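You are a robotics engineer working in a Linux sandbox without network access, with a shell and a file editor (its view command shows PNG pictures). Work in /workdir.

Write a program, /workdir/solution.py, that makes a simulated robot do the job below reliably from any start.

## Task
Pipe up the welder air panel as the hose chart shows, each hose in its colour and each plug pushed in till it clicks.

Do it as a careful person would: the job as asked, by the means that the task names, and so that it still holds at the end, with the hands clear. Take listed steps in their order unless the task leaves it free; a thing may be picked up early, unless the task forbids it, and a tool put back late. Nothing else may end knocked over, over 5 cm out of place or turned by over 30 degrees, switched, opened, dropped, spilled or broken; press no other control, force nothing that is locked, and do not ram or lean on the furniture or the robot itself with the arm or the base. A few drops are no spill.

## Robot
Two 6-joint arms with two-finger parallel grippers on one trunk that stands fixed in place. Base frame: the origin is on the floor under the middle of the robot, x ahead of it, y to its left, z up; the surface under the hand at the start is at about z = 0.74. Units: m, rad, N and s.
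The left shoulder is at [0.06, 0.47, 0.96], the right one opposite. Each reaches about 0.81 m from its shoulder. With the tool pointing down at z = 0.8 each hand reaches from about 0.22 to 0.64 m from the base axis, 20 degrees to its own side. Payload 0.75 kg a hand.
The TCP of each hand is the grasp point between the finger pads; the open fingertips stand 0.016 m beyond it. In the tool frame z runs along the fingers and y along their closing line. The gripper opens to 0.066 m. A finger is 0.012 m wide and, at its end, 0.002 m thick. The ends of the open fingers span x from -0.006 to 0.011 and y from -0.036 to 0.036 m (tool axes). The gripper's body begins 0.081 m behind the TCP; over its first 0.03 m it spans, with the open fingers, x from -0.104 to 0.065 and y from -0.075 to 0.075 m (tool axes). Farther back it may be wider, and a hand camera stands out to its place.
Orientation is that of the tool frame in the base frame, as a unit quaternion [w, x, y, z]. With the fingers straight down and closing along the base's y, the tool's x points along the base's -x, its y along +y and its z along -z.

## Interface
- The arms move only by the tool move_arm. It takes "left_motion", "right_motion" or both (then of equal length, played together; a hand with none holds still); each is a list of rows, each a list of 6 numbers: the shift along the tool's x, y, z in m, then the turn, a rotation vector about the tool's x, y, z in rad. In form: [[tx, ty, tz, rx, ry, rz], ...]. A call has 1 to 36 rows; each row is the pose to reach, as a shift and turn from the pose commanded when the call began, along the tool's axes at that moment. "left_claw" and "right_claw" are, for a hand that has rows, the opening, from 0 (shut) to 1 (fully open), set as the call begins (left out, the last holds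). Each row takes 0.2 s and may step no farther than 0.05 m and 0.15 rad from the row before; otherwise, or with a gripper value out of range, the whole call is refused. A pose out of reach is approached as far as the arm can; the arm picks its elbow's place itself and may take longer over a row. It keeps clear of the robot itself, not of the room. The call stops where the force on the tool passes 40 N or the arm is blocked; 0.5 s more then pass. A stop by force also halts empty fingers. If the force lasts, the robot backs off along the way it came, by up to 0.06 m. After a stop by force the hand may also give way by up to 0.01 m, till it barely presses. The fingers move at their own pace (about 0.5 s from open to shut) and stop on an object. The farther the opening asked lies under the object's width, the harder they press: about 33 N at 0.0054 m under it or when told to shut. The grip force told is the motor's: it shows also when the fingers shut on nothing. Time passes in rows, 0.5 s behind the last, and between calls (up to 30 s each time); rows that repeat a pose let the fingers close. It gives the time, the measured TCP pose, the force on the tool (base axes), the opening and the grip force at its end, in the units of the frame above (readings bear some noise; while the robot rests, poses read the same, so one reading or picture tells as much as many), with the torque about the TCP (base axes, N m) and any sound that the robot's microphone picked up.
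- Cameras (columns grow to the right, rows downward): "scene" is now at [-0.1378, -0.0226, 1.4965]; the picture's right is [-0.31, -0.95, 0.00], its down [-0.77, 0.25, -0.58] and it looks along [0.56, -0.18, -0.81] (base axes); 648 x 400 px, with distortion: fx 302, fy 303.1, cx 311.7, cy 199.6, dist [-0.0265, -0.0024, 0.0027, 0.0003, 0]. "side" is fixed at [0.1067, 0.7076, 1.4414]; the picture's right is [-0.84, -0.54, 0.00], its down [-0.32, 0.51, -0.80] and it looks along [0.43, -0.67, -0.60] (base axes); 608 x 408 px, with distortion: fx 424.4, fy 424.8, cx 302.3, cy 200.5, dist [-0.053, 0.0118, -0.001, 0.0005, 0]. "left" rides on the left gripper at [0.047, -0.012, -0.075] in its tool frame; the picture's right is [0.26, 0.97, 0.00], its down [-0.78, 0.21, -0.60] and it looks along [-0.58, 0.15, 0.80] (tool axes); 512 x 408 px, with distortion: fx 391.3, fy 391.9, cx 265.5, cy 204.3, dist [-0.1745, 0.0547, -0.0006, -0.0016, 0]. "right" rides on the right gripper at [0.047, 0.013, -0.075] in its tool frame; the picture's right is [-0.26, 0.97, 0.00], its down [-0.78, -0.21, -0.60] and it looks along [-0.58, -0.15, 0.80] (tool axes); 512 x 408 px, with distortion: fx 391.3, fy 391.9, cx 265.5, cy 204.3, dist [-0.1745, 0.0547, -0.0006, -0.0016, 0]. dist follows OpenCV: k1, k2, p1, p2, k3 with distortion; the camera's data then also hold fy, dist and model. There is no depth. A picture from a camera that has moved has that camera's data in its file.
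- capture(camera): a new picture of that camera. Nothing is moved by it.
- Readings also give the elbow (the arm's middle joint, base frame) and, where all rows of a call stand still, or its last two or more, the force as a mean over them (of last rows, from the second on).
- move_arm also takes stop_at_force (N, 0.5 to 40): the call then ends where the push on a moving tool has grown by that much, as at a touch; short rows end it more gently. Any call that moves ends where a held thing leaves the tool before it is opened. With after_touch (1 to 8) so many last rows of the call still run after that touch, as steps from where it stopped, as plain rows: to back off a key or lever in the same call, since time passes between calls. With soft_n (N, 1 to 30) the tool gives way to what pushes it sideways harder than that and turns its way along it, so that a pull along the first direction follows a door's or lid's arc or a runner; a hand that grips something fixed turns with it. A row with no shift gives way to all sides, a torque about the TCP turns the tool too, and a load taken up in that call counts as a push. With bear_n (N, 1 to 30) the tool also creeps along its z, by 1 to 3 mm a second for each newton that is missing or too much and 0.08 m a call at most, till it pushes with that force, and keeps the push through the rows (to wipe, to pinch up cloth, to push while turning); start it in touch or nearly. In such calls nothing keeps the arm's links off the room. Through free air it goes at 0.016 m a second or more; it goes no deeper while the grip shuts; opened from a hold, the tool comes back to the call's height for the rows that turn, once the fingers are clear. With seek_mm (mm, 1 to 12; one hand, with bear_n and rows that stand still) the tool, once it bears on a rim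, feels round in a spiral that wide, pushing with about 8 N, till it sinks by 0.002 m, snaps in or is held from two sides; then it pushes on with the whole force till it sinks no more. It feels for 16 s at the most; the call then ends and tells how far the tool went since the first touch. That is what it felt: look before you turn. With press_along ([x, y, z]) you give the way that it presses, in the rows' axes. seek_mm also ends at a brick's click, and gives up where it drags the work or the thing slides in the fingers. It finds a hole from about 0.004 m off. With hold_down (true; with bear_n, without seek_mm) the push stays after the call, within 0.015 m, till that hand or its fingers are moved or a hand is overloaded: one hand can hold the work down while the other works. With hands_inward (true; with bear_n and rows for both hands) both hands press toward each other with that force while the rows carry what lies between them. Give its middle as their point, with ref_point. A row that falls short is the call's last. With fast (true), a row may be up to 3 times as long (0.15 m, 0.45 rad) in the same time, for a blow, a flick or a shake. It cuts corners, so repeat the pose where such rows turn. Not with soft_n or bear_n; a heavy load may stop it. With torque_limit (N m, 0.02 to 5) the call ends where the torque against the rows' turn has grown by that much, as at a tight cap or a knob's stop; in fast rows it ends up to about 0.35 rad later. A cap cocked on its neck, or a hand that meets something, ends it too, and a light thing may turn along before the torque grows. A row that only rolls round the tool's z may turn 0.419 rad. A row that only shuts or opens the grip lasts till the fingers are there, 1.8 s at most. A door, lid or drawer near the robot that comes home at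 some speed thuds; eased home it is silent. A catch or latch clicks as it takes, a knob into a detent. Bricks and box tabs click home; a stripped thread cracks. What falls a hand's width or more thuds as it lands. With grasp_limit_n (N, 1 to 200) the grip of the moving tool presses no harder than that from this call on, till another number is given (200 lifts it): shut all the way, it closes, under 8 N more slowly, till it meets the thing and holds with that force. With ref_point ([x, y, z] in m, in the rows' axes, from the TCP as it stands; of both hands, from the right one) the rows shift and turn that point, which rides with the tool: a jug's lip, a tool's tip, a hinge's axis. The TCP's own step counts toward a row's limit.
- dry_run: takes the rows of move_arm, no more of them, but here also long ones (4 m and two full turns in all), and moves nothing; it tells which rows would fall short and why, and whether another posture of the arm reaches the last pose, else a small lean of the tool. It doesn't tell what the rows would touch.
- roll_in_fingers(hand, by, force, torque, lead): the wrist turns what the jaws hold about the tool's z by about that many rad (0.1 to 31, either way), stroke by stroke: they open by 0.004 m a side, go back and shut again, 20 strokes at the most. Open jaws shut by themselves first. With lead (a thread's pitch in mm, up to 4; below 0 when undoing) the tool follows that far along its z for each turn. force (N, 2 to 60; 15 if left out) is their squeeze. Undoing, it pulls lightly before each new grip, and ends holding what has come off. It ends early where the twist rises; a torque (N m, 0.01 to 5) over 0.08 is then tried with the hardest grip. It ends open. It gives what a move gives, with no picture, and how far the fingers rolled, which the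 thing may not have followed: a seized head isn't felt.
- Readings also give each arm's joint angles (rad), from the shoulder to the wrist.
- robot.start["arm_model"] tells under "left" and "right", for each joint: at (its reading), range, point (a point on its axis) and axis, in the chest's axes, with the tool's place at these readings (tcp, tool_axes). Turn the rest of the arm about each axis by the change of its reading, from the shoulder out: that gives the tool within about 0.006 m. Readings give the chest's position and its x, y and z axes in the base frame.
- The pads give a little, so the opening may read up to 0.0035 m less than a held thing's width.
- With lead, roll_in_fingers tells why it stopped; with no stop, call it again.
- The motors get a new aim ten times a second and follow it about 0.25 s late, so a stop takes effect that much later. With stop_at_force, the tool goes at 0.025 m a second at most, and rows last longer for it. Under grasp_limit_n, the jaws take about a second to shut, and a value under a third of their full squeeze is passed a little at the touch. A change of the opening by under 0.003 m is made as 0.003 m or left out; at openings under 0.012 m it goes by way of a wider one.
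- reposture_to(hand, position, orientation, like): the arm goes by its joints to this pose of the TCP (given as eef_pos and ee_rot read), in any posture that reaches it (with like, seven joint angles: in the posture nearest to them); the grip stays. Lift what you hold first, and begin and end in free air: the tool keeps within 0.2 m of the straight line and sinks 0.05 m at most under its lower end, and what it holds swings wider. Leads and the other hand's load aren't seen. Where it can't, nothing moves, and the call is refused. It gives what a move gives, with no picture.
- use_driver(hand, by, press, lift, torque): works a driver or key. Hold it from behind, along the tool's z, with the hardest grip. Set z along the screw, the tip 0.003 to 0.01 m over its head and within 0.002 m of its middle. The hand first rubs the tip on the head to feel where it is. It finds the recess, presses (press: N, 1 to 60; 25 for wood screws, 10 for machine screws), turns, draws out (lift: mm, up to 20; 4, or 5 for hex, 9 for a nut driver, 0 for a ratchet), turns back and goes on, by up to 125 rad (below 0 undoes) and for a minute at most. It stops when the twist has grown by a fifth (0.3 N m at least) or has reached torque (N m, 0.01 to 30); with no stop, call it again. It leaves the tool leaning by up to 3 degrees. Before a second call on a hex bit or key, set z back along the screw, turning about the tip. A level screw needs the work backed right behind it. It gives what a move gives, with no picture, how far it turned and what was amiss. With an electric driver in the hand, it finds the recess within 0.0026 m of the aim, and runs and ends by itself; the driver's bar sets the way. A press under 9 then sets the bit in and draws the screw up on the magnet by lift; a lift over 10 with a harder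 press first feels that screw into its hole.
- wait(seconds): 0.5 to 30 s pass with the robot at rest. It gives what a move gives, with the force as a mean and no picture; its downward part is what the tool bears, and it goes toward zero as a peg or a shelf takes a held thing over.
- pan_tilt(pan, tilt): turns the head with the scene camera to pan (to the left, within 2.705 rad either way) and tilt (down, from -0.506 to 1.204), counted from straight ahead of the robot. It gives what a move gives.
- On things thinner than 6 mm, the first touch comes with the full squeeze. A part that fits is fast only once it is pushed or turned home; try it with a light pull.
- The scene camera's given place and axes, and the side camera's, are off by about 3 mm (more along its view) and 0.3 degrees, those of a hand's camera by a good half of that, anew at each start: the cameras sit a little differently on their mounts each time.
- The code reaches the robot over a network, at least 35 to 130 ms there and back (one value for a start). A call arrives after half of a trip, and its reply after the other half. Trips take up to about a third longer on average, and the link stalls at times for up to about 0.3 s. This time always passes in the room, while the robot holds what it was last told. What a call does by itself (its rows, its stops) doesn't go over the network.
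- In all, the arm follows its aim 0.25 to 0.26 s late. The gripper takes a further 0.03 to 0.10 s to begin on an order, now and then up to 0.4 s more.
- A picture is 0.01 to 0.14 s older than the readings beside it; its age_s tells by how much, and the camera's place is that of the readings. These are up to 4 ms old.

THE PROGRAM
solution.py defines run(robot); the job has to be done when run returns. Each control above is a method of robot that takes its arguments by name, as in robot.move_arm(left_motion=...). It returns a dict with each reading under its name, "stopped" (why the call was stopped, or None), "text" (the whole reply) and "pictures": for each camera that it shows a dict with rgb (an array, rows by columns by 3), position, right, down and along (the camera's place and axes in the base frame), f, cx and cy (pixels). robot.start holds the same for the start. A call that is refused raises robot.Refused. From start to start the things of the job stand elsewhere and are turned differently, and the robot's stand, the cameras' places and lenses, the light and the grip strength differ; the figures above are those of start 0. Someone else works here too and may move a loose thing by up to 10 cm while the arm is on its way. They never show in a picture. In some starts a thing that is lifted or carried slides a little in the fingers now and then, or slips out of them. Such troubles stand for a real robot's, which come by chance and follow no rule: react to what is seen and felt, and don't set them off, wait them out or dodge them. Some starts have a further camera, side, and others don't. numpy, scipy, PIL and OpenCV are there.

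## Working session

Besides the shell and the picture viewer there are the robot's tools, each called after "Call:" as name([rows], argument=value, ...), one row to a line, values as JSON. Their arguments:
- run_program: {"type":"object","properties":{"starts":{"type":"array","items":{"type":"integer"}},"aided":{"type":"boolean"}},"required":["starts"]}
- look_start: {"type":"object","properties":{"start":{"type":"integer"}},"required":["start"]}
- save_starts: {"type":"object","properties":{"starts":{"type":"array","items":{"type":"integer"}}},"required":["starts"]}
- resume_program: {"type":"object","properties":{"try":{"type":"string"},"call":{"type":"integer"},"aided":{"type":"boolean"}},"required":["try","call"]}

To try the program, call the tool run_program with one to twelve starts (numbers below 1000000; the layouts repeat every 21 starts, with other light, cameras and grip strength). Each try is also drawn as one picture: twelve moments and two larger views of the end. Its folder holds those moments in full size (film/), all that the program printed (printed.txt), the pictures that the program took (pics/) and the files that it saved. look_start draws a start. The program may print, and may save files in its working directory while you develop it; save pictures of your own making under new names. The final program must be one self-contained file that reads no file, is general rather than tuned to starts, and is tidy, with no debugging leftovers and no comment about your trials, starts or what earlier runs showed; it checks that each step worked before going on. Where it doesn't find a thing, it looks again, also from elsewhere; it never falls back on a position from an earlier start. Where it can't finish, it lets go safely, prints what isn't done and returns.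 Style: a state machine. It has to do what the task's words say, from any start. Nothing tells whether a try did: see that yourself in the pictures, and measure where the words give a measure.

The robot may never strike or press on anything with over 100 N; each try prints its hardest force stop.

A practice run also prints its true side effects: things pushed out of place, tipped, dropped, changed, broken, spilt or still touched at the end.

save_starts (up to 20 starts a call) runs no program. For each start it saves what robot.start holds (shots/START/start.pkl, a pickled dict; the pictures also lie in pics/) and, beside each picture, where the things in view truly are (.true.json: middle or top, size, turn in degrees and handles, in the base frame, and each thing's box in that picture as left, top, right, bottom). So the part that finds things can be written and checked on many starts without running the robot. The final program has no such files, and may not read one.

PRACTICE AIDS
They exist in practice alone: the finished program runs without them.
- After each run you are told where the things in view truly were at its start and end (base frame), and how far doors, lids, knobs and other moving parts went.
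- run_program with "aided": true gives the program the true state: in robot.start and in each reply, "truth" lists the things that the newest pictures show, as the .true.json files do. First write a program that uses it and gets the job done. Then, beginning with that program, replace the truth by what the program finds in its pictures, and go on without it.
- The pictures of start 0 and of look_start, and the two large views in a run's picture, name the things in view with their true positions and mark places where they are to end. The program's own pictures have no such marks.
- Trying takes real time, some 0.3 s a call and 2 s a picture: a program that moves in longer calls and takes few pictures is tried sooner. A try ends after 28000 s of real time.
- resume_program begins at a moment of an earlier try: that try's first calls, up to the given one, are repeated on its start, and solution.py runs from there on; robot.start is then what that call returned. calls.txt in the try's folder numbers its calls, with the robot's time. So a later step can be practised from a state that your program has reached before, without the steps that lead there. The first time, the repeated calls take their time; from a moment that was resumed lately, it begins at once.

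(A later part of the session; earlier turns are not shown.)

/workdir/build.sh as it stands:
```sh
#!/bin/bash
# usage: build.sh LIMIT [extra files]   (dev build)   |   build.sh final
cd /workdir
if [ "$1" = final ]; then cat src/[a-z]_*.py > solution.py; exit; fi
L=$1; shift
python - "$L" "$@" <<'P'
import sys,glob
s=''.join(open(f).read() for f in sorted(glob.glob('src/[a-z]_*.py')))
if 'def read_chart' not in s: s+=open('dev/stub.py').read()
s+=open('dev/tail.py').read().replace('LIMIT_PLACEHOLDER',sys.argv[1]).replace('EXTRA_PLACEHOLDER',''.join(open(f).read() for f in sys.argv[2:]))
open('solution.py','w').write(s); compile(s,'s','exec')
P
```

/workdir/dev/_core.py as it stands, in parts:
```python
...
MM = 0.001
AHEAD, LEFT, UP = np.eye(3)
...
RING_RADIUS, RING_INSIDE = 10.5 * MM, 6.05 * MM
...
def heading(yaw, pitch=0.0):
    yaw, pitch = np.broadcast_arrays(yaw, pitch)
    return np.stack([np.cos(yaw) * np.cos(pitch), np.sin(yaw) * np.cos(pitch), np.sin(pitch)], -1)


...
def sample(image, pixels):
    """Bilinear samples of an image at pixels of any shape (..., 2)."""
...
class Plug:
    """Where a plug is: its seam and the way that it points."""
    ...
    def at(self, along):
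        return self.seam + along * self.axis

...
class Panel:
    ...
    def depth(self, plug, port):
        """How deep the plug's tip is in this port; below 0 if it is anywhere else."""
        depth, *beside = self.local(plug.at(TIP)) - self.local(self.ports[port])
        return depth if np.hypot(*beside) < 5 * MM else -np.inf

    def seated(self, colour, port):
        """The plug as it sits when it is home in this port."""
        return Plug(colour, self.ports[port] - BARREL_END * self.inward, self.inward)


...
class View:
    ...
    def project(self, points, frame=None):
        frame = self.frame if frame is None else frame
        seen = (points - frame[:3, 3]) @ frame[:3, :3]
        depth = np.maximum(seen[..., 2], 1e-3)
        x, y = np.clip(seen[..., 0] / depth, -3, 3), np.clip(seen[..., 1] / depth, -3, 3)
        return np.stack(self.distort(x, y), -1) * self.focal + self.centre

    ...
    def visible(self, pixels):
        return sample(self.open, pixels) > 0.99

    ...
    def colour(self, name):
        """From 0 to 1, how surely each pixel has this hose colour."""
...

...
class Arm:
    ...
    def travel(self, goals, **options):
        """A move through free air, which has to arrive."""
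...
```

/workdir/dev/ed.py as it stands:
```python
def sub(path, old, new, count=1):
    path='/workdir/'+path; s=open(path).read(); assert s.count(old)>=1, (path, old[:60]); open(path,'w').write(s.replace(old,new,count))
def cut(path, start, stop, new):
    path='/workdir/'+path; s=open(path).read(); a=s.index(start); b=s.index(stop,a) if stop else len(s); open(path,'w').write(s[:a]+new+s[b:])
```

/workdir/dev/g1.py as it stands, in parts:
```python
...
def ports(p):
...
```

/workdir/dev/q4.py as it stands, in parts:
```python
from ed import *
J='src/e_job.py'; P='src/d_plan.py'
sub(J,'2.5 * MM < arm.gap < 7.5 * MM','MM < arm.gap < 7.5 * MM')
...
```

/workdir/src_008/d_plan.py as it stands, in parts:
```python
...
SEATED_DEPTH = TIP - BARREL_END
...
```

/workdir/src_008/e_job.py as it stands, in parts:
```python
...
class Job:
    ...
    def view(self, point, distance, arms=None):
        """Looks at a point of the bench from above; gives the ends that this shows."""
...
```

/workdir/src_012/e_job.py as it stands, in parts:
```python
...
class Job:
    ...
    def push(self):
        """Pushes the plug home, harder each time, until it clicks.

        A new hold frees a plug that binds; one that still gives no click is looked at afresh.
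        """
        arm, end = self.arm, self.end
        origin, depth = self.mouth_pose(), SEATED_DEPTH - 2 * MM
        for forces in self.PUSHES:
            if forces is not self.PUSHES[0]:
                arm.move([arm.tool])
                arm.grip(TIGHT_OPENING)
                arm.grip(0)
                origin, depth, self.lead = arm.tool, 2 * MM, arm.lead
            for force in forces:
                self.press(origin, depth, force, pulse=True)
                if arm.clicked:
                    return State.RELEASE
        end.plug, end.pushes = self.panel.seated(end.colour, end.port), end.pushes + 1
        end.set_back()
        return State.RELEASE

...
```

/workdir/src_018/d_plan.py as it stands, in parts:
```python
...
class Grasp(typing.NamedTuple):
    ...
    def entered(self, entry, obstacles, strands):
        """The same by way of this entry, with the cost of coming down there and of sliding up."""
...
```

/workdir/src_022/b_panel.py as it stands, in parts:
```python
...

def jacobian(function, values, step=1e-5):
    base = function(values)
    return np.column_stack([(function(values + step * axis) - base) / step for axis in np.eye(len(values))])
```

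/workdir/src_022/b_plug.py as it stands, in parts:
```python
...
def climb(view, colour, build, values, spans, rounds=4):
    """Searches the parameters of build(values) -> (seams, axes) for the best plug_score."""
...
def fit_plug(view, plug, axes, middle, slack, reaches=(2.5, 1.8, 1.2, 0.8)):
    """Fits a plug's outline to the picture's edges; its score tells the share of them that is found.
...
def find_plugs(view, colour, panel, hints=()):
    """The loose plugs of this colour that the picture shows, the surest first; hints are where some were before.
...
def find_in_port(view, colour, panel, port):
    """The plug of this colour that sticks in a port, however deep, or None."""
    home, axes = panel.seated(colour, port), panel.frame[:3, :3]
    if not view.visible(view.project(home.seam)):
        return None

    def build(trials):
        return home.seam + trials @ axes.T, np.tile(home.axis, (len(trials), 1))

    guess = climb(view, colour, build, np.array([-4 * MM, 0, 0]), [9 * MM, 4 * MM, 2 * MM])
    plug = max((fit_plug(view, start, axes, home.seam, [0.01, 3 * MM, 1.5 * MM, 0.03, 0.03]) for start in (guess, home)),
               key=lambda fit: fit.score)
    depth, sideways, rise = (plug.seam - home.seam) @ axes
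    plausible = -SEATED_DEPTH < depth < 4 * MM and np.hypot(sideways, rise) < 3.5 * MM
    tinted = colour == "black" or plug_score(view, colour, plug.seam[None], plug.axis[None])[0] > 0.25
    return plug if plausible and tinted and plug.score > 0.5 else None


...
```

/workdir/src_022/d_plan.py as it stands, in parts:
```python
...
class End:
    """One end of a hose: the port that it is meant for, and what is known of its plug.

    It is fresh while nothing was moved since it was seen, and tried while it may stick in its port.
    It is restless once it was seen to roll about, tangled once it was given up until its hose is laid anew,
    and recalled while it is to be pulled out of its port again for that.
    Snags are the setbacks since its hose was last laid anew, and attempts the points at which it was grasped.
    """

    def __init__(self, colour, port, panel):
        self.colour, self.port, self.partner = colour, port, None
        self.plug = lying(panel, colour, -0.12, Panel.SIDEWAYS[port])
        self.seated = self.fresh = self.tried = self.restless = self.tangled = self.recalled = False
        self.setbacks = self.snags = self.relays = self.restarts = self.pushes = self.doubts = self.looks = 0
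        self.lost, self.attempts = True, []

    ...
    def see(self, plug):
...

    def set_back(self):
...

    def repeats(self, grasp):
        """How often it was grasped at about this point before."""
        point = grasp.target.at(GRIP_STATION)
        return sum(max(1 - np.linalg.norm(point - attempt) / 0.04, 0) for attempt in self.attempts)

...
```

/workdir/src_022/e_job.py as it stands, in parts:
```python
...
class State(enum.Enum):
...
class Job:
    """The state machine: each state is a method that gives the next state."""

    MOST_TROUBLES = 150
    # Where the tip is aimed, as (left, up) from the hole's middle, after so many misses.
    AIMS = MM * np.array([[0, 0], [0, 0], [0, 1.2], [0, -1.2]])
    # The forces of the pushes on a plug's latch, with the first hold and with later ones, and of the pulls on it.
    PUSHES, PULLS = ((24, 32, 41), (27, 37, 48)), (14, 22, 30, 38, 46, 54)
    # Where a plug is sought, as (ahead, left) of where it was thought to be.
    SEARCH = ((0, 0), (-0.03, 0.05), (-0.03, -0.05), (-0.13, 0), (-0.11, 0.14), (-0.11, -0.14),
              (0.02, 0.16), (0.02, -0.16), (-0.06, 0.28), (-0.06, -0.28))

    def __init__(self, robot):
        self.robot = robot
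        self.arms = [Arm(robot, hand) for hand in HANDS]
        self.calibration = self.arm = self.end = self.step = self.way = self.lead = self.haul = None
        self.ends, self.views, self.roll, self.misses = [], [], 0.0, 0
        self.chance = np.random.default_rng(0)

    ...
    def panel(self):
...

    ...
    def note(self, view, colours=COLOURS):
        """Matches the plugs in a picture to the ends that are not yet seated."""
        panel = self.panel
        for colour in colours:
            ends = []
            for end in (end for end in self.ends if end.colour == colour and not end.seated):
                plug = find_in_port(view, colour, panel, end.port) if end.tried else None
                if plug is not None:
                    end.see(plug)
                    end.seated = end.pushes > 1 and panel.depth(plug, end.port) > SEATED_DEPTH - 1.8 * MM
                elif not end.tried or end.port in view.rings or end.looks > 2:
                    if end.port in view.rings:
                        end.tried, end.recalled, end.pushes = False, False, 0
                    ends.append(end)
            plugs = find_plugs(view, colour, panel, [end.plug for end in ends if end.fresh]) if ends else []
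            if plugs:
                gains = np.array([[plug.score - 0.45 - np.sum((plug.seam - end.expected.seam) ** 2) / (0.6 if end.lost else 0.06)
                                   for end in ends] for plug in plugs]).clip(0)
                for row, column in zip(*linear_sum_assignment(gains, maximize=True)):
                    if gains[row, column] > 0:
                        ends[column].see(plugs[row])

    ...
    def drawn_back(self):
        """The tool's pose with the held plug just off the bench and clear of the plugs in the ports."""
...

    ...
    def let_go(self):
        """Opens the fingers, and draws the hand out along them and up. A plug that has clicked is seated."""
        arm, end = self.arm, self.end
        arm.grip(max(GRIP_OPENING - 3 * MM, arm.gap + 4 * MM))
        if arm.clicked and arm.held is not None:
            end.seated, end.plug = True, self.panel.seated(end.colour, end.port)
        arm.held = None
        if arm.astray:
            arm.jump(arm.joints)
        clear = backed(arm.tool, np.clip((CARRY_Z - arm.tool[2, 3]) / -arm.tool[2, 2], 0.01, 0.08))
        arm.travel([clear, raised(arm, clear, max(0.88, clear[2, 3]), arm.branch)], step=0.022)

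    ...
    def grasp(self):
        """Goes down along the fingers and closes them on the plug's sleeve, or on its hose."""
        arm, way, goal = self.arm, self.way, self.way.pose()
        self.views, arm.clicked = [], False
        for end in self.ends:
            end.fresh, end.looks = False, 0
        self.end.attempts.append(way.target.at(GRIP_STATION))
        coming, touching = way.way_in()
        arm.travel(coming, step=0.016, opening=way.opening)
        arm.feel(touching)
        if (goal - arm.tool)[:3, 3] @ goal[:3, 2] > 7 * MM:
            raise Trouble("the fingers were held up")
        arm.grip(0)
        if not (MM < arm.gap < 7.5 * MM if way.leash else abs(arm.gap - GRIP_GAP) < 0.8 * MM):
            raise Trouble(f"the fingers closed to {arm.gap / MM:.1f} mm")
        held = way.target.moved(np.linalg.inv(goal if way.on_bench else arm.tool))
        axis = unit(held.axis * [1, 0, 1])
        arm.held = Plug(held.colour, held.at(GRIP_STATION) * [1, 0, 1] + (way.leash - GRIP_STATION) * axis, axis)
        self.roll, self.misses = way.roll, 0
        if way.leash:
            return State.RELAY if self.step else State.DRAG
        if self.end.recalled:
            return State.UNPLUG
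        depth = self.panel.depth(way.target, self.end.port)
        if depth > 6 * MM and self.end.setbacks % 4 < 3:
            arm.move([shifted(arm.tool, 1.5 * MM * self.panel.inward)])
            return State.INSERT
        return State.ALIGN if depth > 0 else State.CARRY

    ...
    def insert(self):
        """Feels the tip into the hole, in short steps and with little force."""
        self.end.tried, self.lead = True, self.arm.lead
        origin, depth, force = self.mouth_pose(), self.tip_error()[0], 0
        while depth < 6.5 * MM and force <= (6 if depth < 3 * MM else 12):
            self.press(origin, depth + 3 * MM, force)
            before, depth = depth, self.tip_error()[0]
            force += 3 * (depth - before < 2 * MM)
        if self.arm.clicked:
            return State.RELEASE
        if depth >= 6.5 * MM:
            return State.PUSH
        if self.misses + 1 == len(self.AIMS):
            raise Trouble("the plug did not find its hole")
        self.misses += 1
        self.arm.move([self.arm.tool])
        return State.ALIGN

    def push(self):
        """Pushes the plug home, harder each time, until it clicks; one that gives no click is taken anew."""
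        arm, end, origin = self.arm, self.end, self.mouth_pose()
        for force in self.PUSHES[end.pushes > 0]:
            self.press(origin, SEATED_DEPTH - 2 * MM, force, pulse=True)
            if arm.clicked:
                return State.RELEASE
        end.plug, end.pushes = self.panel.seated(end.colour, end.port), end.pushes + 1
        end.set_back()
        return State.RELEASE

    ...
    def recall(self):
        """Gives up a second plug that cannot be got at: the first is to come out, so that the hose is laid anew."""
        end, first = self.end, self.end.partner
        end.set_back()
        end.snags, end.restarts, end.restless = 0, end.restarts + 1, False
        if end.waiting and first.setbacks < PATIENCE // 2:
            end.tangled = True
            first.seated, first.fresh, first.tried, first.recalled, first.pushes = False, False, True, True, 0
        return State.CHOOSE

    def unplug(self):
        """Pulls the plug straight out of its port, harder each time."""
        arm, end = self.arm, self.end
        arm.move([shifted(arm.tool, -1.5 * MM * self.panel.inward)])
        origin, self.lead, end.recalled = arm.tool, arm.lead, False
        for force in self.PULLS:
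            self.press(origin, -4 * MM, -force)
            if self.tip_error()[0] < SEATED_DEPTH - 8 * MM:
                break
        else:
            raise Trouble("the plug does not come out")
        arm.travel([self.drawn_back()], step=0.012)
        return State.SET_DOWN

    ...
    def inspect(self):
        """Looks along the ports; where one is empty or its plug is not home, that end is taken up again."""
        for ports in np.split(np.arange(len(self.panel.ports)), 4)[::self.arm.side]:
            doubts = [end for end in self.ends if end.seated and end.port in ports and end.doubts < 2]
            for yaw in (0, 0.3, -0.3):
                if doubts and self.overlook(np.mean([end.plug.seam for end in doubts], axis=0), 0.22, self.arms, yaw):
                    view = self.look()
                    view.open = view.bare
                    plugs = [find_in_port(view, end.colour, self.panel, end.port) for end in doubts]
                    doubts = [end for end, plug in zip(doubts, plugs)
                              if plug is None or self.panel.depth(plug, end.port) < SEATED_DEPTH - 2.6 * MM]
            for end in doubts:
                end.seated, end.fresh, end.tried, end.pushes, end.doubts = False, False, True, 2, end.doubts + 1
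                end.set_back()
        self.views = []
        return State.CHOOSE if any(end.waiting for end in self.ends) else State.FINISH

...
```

```bash
cd /workdir/dev; cat > /tmp/ed1.py <<'E'
from ed import *
sub('src/b_panel.py','''def jacobian(''','''def port_empty(view, panel, port):
    """Whether a hand picture shows the whole ring of a port, so that no plug can stick in it."""
    around = heading(np.radians(np.arange(0, 360, 15)))[:, :2] @ [panel.left, UP]
    pixels = view.project(panel.ports[port] + (RING_RADIUS + RING_INSIDE) / 2 * around)
    return port in view.rings and view.visible(pixels).all() and sample(view.colour("blue"), pixels).min() > 0.4


def jacobian(''')
sub('src/b_plug.py','''    guess = climb(view, colour, build, np.array([-4 * MM, 0, 0]), [9 * MM, 4 * MM, 2 * MM])
    plug = max((fit_plug(view, start, axes, home.seam, [0.01, 3 * MM, 1.5 * MM, 0.03, 0.03]) for start in (guess, home)),
''','''    starts = [climb(view, colour, build, np.array([-4 * MM, 0, 0]), [9 * MM, 4 * MM, 2 * MM])]
    starts += [Plug(colour, home.at(along * MM), home.axis) for along in (0, -4, -8)]
    plug = max((fit_plug(view, start, axes, home.seam, [0.01, 3 * MM, 1.5 * MM, 0.03, 0.03]) for start in starts),
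''')
sub('src/d_plan.py','''    It is fresh while nothing was moved since it was seen, and tried while it may stick in its port.
    It is restless once it was seen to roll about, tangled once it was given up until its hose is laid anew,
    and recalled while it is to be pulled out of its port again for that.
''','''    It is fresh while nothing was moved since it was seen, tried while it may stick in its port,
    and clicked from its latch's click until it is touched again or seen to be out.
    It is restless once it was seen to roll about, tangled once it was given up until its hose is laid anew,
    and recalled while it is to be pulled out of its port again.
''')
sub('src/d_plan.py','self.seated = self.fresh = self.tried = self.restless','self.seated = self.fresh = self.tried = self.clicked = self.restless')
J='src/e_job.py'
sub(J,'((24, 32, 41), (27, 37, 48))','((24, 32, 41, 50, 58), (32, 45, 58, 64))')
sub(J,'self.ends, self.views, self.roll, self.misses = [], [], 0.0, 0','self.ends, self.views, self.entered, self.roll, self.misses = [], [], set(), 0.0, 0')
cut(J,'''                plug = find_in_port(view, colour, panel, end.port) if end.tried else None''','''            plugs = find_plugs(view, colour, panel, [end''','''                empty = port_empty(view, panel, end.port)
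                plug = find_in_port(view, colour, panel, end.port) if end.port in self.entered and not empty else None
                if plug is not None:
                    end.see(plug)
                    end.tried, end.seated = True, end.clicked and panel.depth(plug, end.port) > SEATED_DEPTH - 1.8 * MM
                elif empty or not end.tried or end.looks > 2:
                    if empty:
                        end.tried, end.clicked, end.recalled, end.pushes = False, False, False, 0
                    ends.append(end)
''')
sub(J,'end.seated, end.plug = True, self.panel.seated(end.colour, end.port)','end.seated, end.clicked, end.plug = True, True, self.panel.seated(end.colour, end.port)')
sub(J,'self.views, arm.clicked = [], False','self.views, arm.clicked, self.end.clicked = [], False, False')
sub(J,'if depth > 6 * MM and self.end.setbacks % 4 < 3:','if depth > 6 * MM:')
sub(J,'''        self.end.tried, self.lead = True, self.arm.lead
''','''        self.entered.add(self.end.port)
        self.end.tried, self.lead = True, self.arm.lead
''')
sub(J,'''        """Pushes the plug home, harder each time, until it clicks; one that gives no click is taken anew."""''','''        """Pushes the plug home, harder each time, until it clicks.

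        One that gives no click is not latched, however deep it looks: it is taken anew, and in the end set in afresh.
        """''')
sub(J,'''end.pushes + 1
        end.set_back()''','''end.pushes + 1
        end.recalled = end.pushes % 3 == 0
        end.set_back()''')
sub(J,'''            first.seated, first.fresh, first.tried, first.recalled, first.pushes = False, False, True, True, 0''','''            first.reopen(0)
            first.clicked, first.recalled = False, True''')
sub(J,'''        arm.travel([self.drawn_back()], step=0.012)
        return State.SET_DOWN''','''        arm.travel([self.drawn_back()], step=0.012)
        return State.SET_DOWN if end.partner.tangled else State.CARRY''')
sub(J,'''                end.seated, end.fresh, end.tried, end.pushes, end.doubts = False, False, True, 2, end.doubts + 1
''','''                end.reopen(2)
                end.doubts += 1
''')
sub('src/d_plan.py','''    def repeats(self''','''    def reopen(self, pushes):
        """Takes a seated end up again, as one that was pushed so often in vain."""
        self.seated, self.fresh, self.tried, self.pushes = False, False, True, pushes

    def repeats(self''')
E
python /tmp/ed1.py 2>&1 || (cp /tmp/ed1.py . && python ed1.py); ./t.sh 022_start105; ./t.sh 022_start107
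```

```text
Traceback (most recent call last):
  File "/tmp/ed1.py", line 1, in <module>
    from ed import *
ModuleNotFoundError: No module named 'ed'

red1 t=45 #21 l 0.00 c0.1 at [-137 341 7]/21/2 s0.98 leash 97 >[-140 488 8] g4.7
black5 t=80 #40 l 0.25 c1.7 at [-56 -24 7]/3/1 s0.93 leash 109 >[-140 328 8] g5.1
yellow9 t=122 #61 r 0.00 c0.0 at [-45 -235 8]/0/0 s0.98 leash 97 >[-140 -72 8] g4.7
blue13 t=154 #79 r 0.55 c0.5 at [-118 -347 7]/-14/0 s0.94 >[-48 -355 8] g14.4 {0.9,0.2>16.9 f32/16!}
blue14 t=190 #110 r 0.55 r0.12 c1.6 at [-51 -354 7]/-28/0 s0.96 g14.8 {0.4,-0.2>16.4 f41/17!}
red12 t=230 #142 r 0.55 c0.0 at [-122 -187 7]/-10/0 s0.96 >[-32 -133 8]o1 g14.4 {0.2,-0.1>15.7 f32/16 STOP!}
red15 t=275 #178 r 0.55 k-0.2 o49 c2.4 at [-30 -150 8]/17/0 s0.99 g14.8 {-0.8,0.2>13.4 f41/17 STOP}
red15 t=314 #211 r 0.45 o44 c1.4 at [-15 -351 50]/-1/-0 s0.85 g14.4 {?,?>16.6 f48/8!}
yellow9 t=339 #229 r 0.00 c0.0 at [-113 -123 7]/50/2 s0.96 leash 97 >[-140 -72 8] g4.7
 !t=378 #254 plan: there is no room for the fingers x3
yellow9 t=405 #262 r 0.00 c0.0 at [-152 -73 8]/30/3 s0.95 leash 97 >[-140 -72 8] g4.7
 !t=450 #288 plan: there is no room for the fingers x2
yellow11 t=468 #292 r 0.00 c0.3 at [-150 -127 7]/13/1 s0.99 leash 121 >[-140 -72 8] g4.3
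yellow9 t=520 #320 r 0.55 c0.3 at [-199 -188 7]/-64/1 s0.97 >[-55 -173 8] g14.8 {-0.1,0.1>17.0 f41/18 STOP!}
yellow11 t=559 #352 r 0.65 c0.2 at [-27 -134 8]/-9/-0 s0.93 g14.8 {-0.2,-0.5>16.8 f32/16!}
green8 t=604 #384 l 0.65 r0.06 c3.1 at [-105 51 7]/-22/0 s0.96 >[-39 69 8]o1 g14.8 {0.3,0.2>15.8 f32/17 STOP!}
 RECALL green10 t=639 #416
green8 t=657 #422 r 0.65 r0.24 c0.9 at [-13 -21 50]/0/0 s0.87 RECALLED g14.4 {?,?>5.0 f22/-16 pop}
 SET_DOWN green8 t=668 #432
green8 t=695 #443 l 0.00 c0.0 at [-134 -11 6]/-8/0 s0.96 leash 91 >[-140 48 8] g4.7
green10 t=750 #469 l 0.00 c1.3 at [-59 91 8]/-5/-1 s0.97 leash 115 >[-140 8 8] g0.0
 !t=750 #469 grasp: the fingers closed to 0.0 mm
green8 t=767 #481 l 0.00 c0.2 at [-100 -52 7]/-49/-0 s0.96 leash 115 >[-140 32 8] g4.7
green8 t=824 #508 l 0.65 r0.12 o21 c9.9 at [-25 -3 7]/-19/1 s0.86 >[-28 39 8]o1 g16.0
 !t=824 #508 grasp: the fingers closed to 16.0 mm
green8 t=845 #521 l 0.75 r0.12 k0.2 o32 c6.4 at [-24 -11 8]/-37/1 s0.93 >[-28 39 8]o1 g14.8 {-0.4,0.1>15.2 f24/18!}
green10 t=886 #552 r 0.85 r-0.12 c5.7 at [-62 44 10]/47/-17 s0.74 g14.8 {-0.2,-0.4>17.1 f41/17}
green10 t=926 #584 r 0.65 c0.2 at [-15 -117 50]/0/-0 s0.83 g14.4 {-0.6,-0.8>16.7 f48/16 STOP STOP}
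yellow7 t=970 #616 l 0.65 c0.6 at [-168 124 7]/20/1 s0.96 >[-48 121 8] g14.8 {-0.3,-0.3>16.4 f41/16 STOP! STOP}
 RECALL yellow4 t=1008 #650
yellow7 t=1019 #654 l 0.65 r-0.24 c0.8 at [-13 21 51]/1/-1 s0.84 RECALLED g14.4 {?,?>-30.1 f38/-3 pop}
 SET_DOWN yellow7 t=1030 #666
yellow7 t=1044 #673 l 0.00 c0.1 at [-126 39 7]/-4/-0 s1.00 leash 85 >[-140 72 8] g4.7
yellow4 t=1074 #691 l 0.55 r0.06 c0.3 at [-128 59 7]/-17/0 s0.97 >[-48 71 8] g14.8 {0.7,-1.2>16.0 f32/17!}
yellow7 t=1111 #724 l 0.45 r0.12 c3.6 at [-70 58 7]/-40/0 s0.95 g14.8 {-0.7,-0.2>14.0 f41/21 STOP STOP}
yellow7 t=1148 #757 l 0.65 r-0.24 c0.8 at [-17 22 51]/-0/-0 s0.85 g14.4 <#765 stop r5> {?,?>15.3 f37/2!}
black5 t=1172 #774 l 0.55 r0.06 o21 c5.8 at [-136 335 7]/14/1 s0.63 >[-71 247 8]o1 g14.8 {-0.2,0.9>17.6 f32/15!}
black6 t=1211 #804 l 0.55 c0.1 at [-157 296 7]/67/-5 s0.84 g14.8 {-0.1,-0.2>16.9 f41/15}
black6 t=1254 #839 l 0.55 r-0.24 c0.9 at [-14 64 50]/-0/-0 s0.58 g14.4 <#847   heard:!> {?,?>15.8 f27/12}
blue0 t=1274 #854 l 0.55 r-0.06 o21 c8.6 at [-167 221 7]/17/1 s0.96 >[-55 241 8] g14.8 {1.3,-0.0>15.7 f24/17!}
blue3 t=1310 #884 l b-1 0.85 r0.06 k0.2 o32 c7.2 at [-61 211 7]/-42/0 s0.85 g14.8 {-0.3,0.7>13.9 f24/16!}
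red1 t=1348 #915 l 0.45 c1.2 at [-150 462 9]/-46/8 s0.96 >[-71 439 8]o1 g14.4 {-0.4,-0.1>17.1 f32/13!}
red2 t=1386 #945 l 0.55 c0.3 at [-119 397 8]/81/-14 s0.97 g14.4 {-0.3,-0.1>14.4 f41/14 STOP}
red2 t=1424 #977 l 0.55 r0.24 c0.5 at [-15 255 50]/0/-1 s0.78 g14.8 {?,?>17.6 f37/2!}
 INSPECT  t=1437 #989 [2

red15 t=50 #22 r 0.00 c0.7 at [-141 -174 7]/13/0 s1.00 leash 73 >[-140 -488 8] g4.5
green10 t=85 #41 r 0.25 c1.9 at [-38 -37 7]/0/1 s0.98 leash 55 >[-140 -168 8] g4.5
black6 t=137 #68 r 0.00 c0.4 at [-28 72 8]/6/2 s0.70 leash 115 >[-140 -32 8] g4.2
yellow4 t=168 #86 r 0.25 c0.8 at [-135 185 8]/18/1 s0.97 leash 109 >[-140 -112 8] g5.1
blue3 t=208 #106 l 0.00 c0.0 at [-53 206 7]/11/1 s0.98 leash 97 >[-140 112 8] g4.5
red2 t=238 #125 l 0.55 c0.0 at [-67 314 7]/11/1 s1.00 >[-40 345 8] g14.7 {-1.1,0.8>15.8 f24/16!}
red1 t=269 #155 l 0.65 r-0.06 c0.8 at [-34 338 8]/19/0 s0.97 g15.0 {-0.5,0.7>16.8 f32/13!}
blue3 t=305 #186 l 0.55 c1.1 at [-141 110 8]/-5/0 s0.96 >[-47 113 8]o1 g14.7 {0.4,0.4>17.5 f32/17!}
 RECALL blue0 t=336 #217
blue3 t=346 #221 l 0.55 c0.0 at [-11 213 49]/-0/1 s0.89 RECALLED g14.7 {?,?>-13.3 f30/-5 pop}
 SET_DOWN blue3 t=356 #232
blue3 t=371 #239 l 0.00 c0.0 at [-120 173 7]/20/1 s1.01 leash 97 >[-140 112 8] g4.5
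blue3 t=401 #257 l 0.55 c0.0 at [-142 160 7]/12/2 s0.99 >[-40 123 8]o1 g14.7 {-1.0,0.2>16.6 f32/17!}
 RECALL blue0 t=432 #288
blue3 t=441 #292 l 0.55 c0.0 at [-11 213 49]/-0/1 s0.88 RECALLED g14.7 {?,?>3.2 f30/-9 pop}
 SET_DOWN blue3 t=452 #303
blue3 t=466 #310 l 0.00 c0.0 at [-124 180 8]/-5/-4 s0.92 leash 91 >[-140 112 8] g4.5
blue3 t=497 #329 l 0.55 r-0.06 o21 c6.7 at [-136 89 8]/-17/2 s0.94 >[-48 113 8]o1 g14.7 {1.0,-2.2>17.2 f32/19 STOP!}
blue0 t=532 #361 l 0.75 r0.12 k0.2 o26 c6.0 at [-26 187 8]/6/1 s0.93 g15.0 {-0.0,0.2>15.4 f32/13!}
black5 t=590 #398 r 0.65 c2.3 at [-140 -10 8]/-0/1 s0.61 >[-55 7 8] g14.7 {0.6,0.2>17.3 f41/17! STOP}
black6 t=628 #432 r 0.55 c0.6 at [-126 -40 8]/-67/0 s0.72 g14.4 {-0.0,-0.1>17.6 f41/17!}
yellow7 t=671 #465 r 0.00 c0.1 at [-174 -177 7]/-43/1 s1.00 leash 109 >[-140 -88 8] g4.2
yellow7 t=703 #483 r 0.55 r-0.12 k-0.2 o32 c6.8 at [-145 -84 8]/30/0 s1.03 >[-48 -79 8]o1 g15.0 {1.0,0.5>14.7 f41/17}
yellow7 t=739 #516 r 0.55 c0.0 at [-14 20 50]/1/-1 s0.84 g14.7 {?,?>16.2 f37/13!}
 RECALL yellow4 t=758 #532
yellow7 t=767 #536 r 0.65 r0.24 c0.7 at [-12 21 50]/1/-1 s0.84 RECALLED g14.4 {?,?>-17.9 f30/-5 pop}
 SET_DOWN yellow7 t=777 #547
yellow7 t=790 #554 r 0.00 c0.2 at [-110 33 8]/-7/1 s0.99 leash 115 >[-140 -112 8] g4.2
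yellow7 t=817 #570 r 0.65 r-0.06 c0.6 at [-129 -37 7]/16/1 s0.97 >[-63 -99 8]o1 g14.7 {0.6,0.5>15.7 f32/17 STOP!}
yellow4 t=852 #602 r 0.75 r0.06 c8.3 at [-151 -169 9]/-77/-6 s0.93 g15.0 {1.0,0.9>16.4 f41/15! STOP}
green8 t=893 #634 r 0.65 c0.2 at [-117 -137 7]/-2/1 s0.95 >[-63 -141 8] g14.7 {0.0,0.0>16.0 f24/16!}
green10 t=925 #663 r 0.55 c0.1 at [-125 -187 8]/-61/-0 s0.95 g14.7 {0.3,0.1>17.6 f41/13!}
yellow11 t=961 #694 r 0.55 r-0.12 c1.8 at [-124 -221 8]/2/0 s0.98 >[-32 -251 8]o1 g15.0 {1.7,0.1>15.6 f24/15!}
yellow9 t=994 #724 r 0.55 r0.06 c0.4 at [-64 -275 7]/-39/-0 s0.97 g14.7 {0.2,0.1>14.7 f24/14!}
blue13 t=1030 #756 r b-1 0.85 c4.1 at [-98 -364 8]/-3/-0 s0.83 >[-55 -365 8] g14.7 {0.4,0.5>13.7 f24/15!}
blue14 t=1064 #786 r 0.55 c1.7 at [-85 -392 8]/-46/-0 s0.98 g14.7 {0.7,-0.6>17.3 f32/16!}
 !t=1096 #816 plan: there is no room for the fingers
red15 t=1108 #822 r b-1 0.85 r0.12 o21 c17.4 at [-133 -519 8]/-4/-6 s0.81 >[-71 -481 8]o1 g0.0
 !t=1108 #822 grasp: the fingers closed to 0.0 mm
red15 t=1124 #833 r 0.35 o21 c6.1 at [-120 -504 8]/12/-4 s0.98 >[-71 -481 8]o1 g14.7 {-0.4,-0.8>15.2 f41/15 STOP}
red15 t=1159 #865 r 0.35 c3.1 at [-15 -351 50]/0/-1 s0.82 g15.0 {-0.5,0.1>16.5 f37/16!}
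 RECALL red12 t=1186 #891
red15 t=1194 #895 r 0.35 r0.48 c4.0 at [-11 -351 49]/1/1 s0.86 RECALLED g14.7 {?,?>7.2 f22/-15 pop}
 SET_DOWN red15 t=1204 #905
red15 t=1216 #912 r 0.00 c0.0 at [-95 -448 8]/-7/1 s0.97 leash 91 >[-140 -488 8] g4.5
red15 t=1245 #933 r b-1 0.75 c4.7 at [-134 -470 7]/-0/1 s0.90 >[-55 -461 8]o1 g14.7 {-0.9,-0.3>14.4 f24/15!}
red12 t=1280 #963 r 0.55 r-0.06 c1.5 at [-83 -495 8]/-45/-0 s0.95 g14.7 {0.4,-0.7>17.0 f41/16!}
 INSPECT  t=1309 #991 [n
```

```bash
cd /workdir/dev; rm -f ed1.py; python - <<'E'
from ed import *
sub('src/e_job.py','if end.partner.tangled else State.CARRY','if end.partner.tangled else State.ALIGN')
E
cd ..; diff -r src_022 src | grep -c '^[<>]'; diff -r src_022 src | head -150; ./build.sh 28; df -h /workdir | tail -1; du -sh runs
```

```text
59
diff -r src_022/b_panel.py src/b_panel.py
91a92,98
> def port_empty(view, panel, port):
>     """Whether a hand picture shows the whole ring of a port, so that no plug can stick in it."""
>     around = heading(np.radians(np.arange(0, 360, 15)))[:, :2] @ [panel.left, UP]
>     pixels = view.project(panel.ports[port] + (RING_RADIUS + RING_INSIDE) / 2 * around)
>     return port in view.rings and view.visible(pixels).all() and sample(view.colour("blue"), pixels).min() > 0.4
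> 
> 
diff -r src_022/b_plug.py src/b_plug.py
259,260c259,261
<     guess = climb(view, colour, build, np.array([-4 * MM, 0, 0]), [9 * MM, 4 * MM, 2 * MM])
<     plug = max((fit_plug(view, start, axes, home.seam, [0.01, 3 * MM, 1.5 * MM, 0.03, 0.03]) for start in (guess, home)),
---
>     starts = [climb(view, colour, build, np.array([-4 * MM, 0, 0]), [9 * MM, 4 * MM, 2 * MM])]
>     starts += [Plug(colour, home.at(along * MM), home.axis) for along in (0, -4, -8)]
>     plug = max((fit_plug(view, start, axes, home.seam, [0.01, 3 * MM, 1.5 * MM, 0.03, 0.03]) for start in starts),
diff -r src_022/d_plan.py src/d_plan.py
272c272,273
<     It is fresh while nothing was moved since it was seen, and tried while it may stick in its port.
---
>     It is fresh while nothing was moved since it was seen, tried while it may stick in its port,
>     and clicked from its latch's click until it is touched again or seen to be out.
274c275
<     and recalled while it is to be pulled out of its port again for that.
---
>     and recalled while it is to be pulled out of its port again.
281c282
<         self.seated = self.fresh = self.tried = self.restless = self.tangled = self.recalled = False
---
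>         self.seated = self.fresh = self.tried = self.clicked = self.restless = self.tangled = self.recalled = False
292a294,297
> 
>     def reopen(self, pushes):
>         """Takes a seated end up again, as one that was pushed so often in vain."""
>         self.seated, self.fresh, self.tried, self.pushes = False, False, True, pushes
diff -r src_022/e_job.py src/e_job.py
36c36
<     PUSHES, PULLS = ((24, 32, 41), (27, 37, 48)), (14, 22, 30, 38, 46, 54)
---
>     PUSHES, PULLS = ((24, 32, 41, 50, 58), (32, 45, 58, 64)), (14, 22, 30, 38, 46, 54)
45c45
<         self.ends, self.views, self.roll, self.misses = [], [], 0.0, 0
---
>         self.ends, self.views, self.entered, self.roll, self.misses = [], [], set(), 0.0, 0
111c111,112
<                 plug = find_in_port(view, colour, panel, end.port) if end.tried else None
---
>                 empty = port_empty(view, panel, end.port)
>                 plug = find_in_port(view, colour, panel, end.port) if end.port in self.entered and not empty else None
114,117c115,118
<                     end.seated = end.pushes > 1 and panel.depth(plug, end.port) > SEATED_DEPTH - 1.8 * MM
<                 elif not end.tried or end.port in view.rings or end.looks > 2:
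<                     if end.port in view.rings:
<                         end.tried, end.recalled, end.pushes = False, False, 0
---
>                     end.tried, end.seated = True, end.clicked and panel.depth(plug, end.port) > SEATED_DEPTH - 1.8 * MM
>                 elif empty or not end.tried or end.looks > 2:
>                     if empty:
>                         end.tried, end.clicked, end.recalled, end.pushes = False, False, False, 0
226c227
<             end.seated, end.plug = True, self.panel.seated(end.colour, end.port)
---
>             end.seated, end.clicked, end.plug = True, True, self.panel.seated(end.colour, end.port)
364c365
<         self.views, arm.clicked = [], False
---
>         self.views, arm.clicked, self.end.clicked = [], False, False
385c386
<         if depth > 6 * MM and self.end.setbacks % 4 < 3:
---
>         if depth > 6 * MM:
415a417
>         self.entered.add(self.end.port)
433c435,438
<         """Pushes the plug home, harder each time, until it clicks; one that gives no click is taken anew."""
---
>         """Pushes the plug home, harder each time, until it clicks.
> 
>         One that gives no click is not latched, however deep it looks: it is taken anew, and in the end set in afresh.
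>         """
439a445
>         end.recalled = end.pushes % 3 == 0
456c462,463
<             first.seated, first.fresh, first.tried, first.recalled, first.pushes = False, False, True, True, 0
---
>             first.reopen(0)
>             first.clicked, first.recalled = False, True
471c478
<         return State.SET_DOWN
---
>         return State.SET_DOWN if end.partner.tangled else State.ALIGN
541c548,549
<                 end.seated, end.fresh, end.tried, end.pushes, end.doubts = False, False, True, 2, end.doubts + 1
---
>                 end.reopen(2)
>                 end.doubts += 1
/dev/vda        252G  5.0G   77G   7% /
3.4G	runs
```

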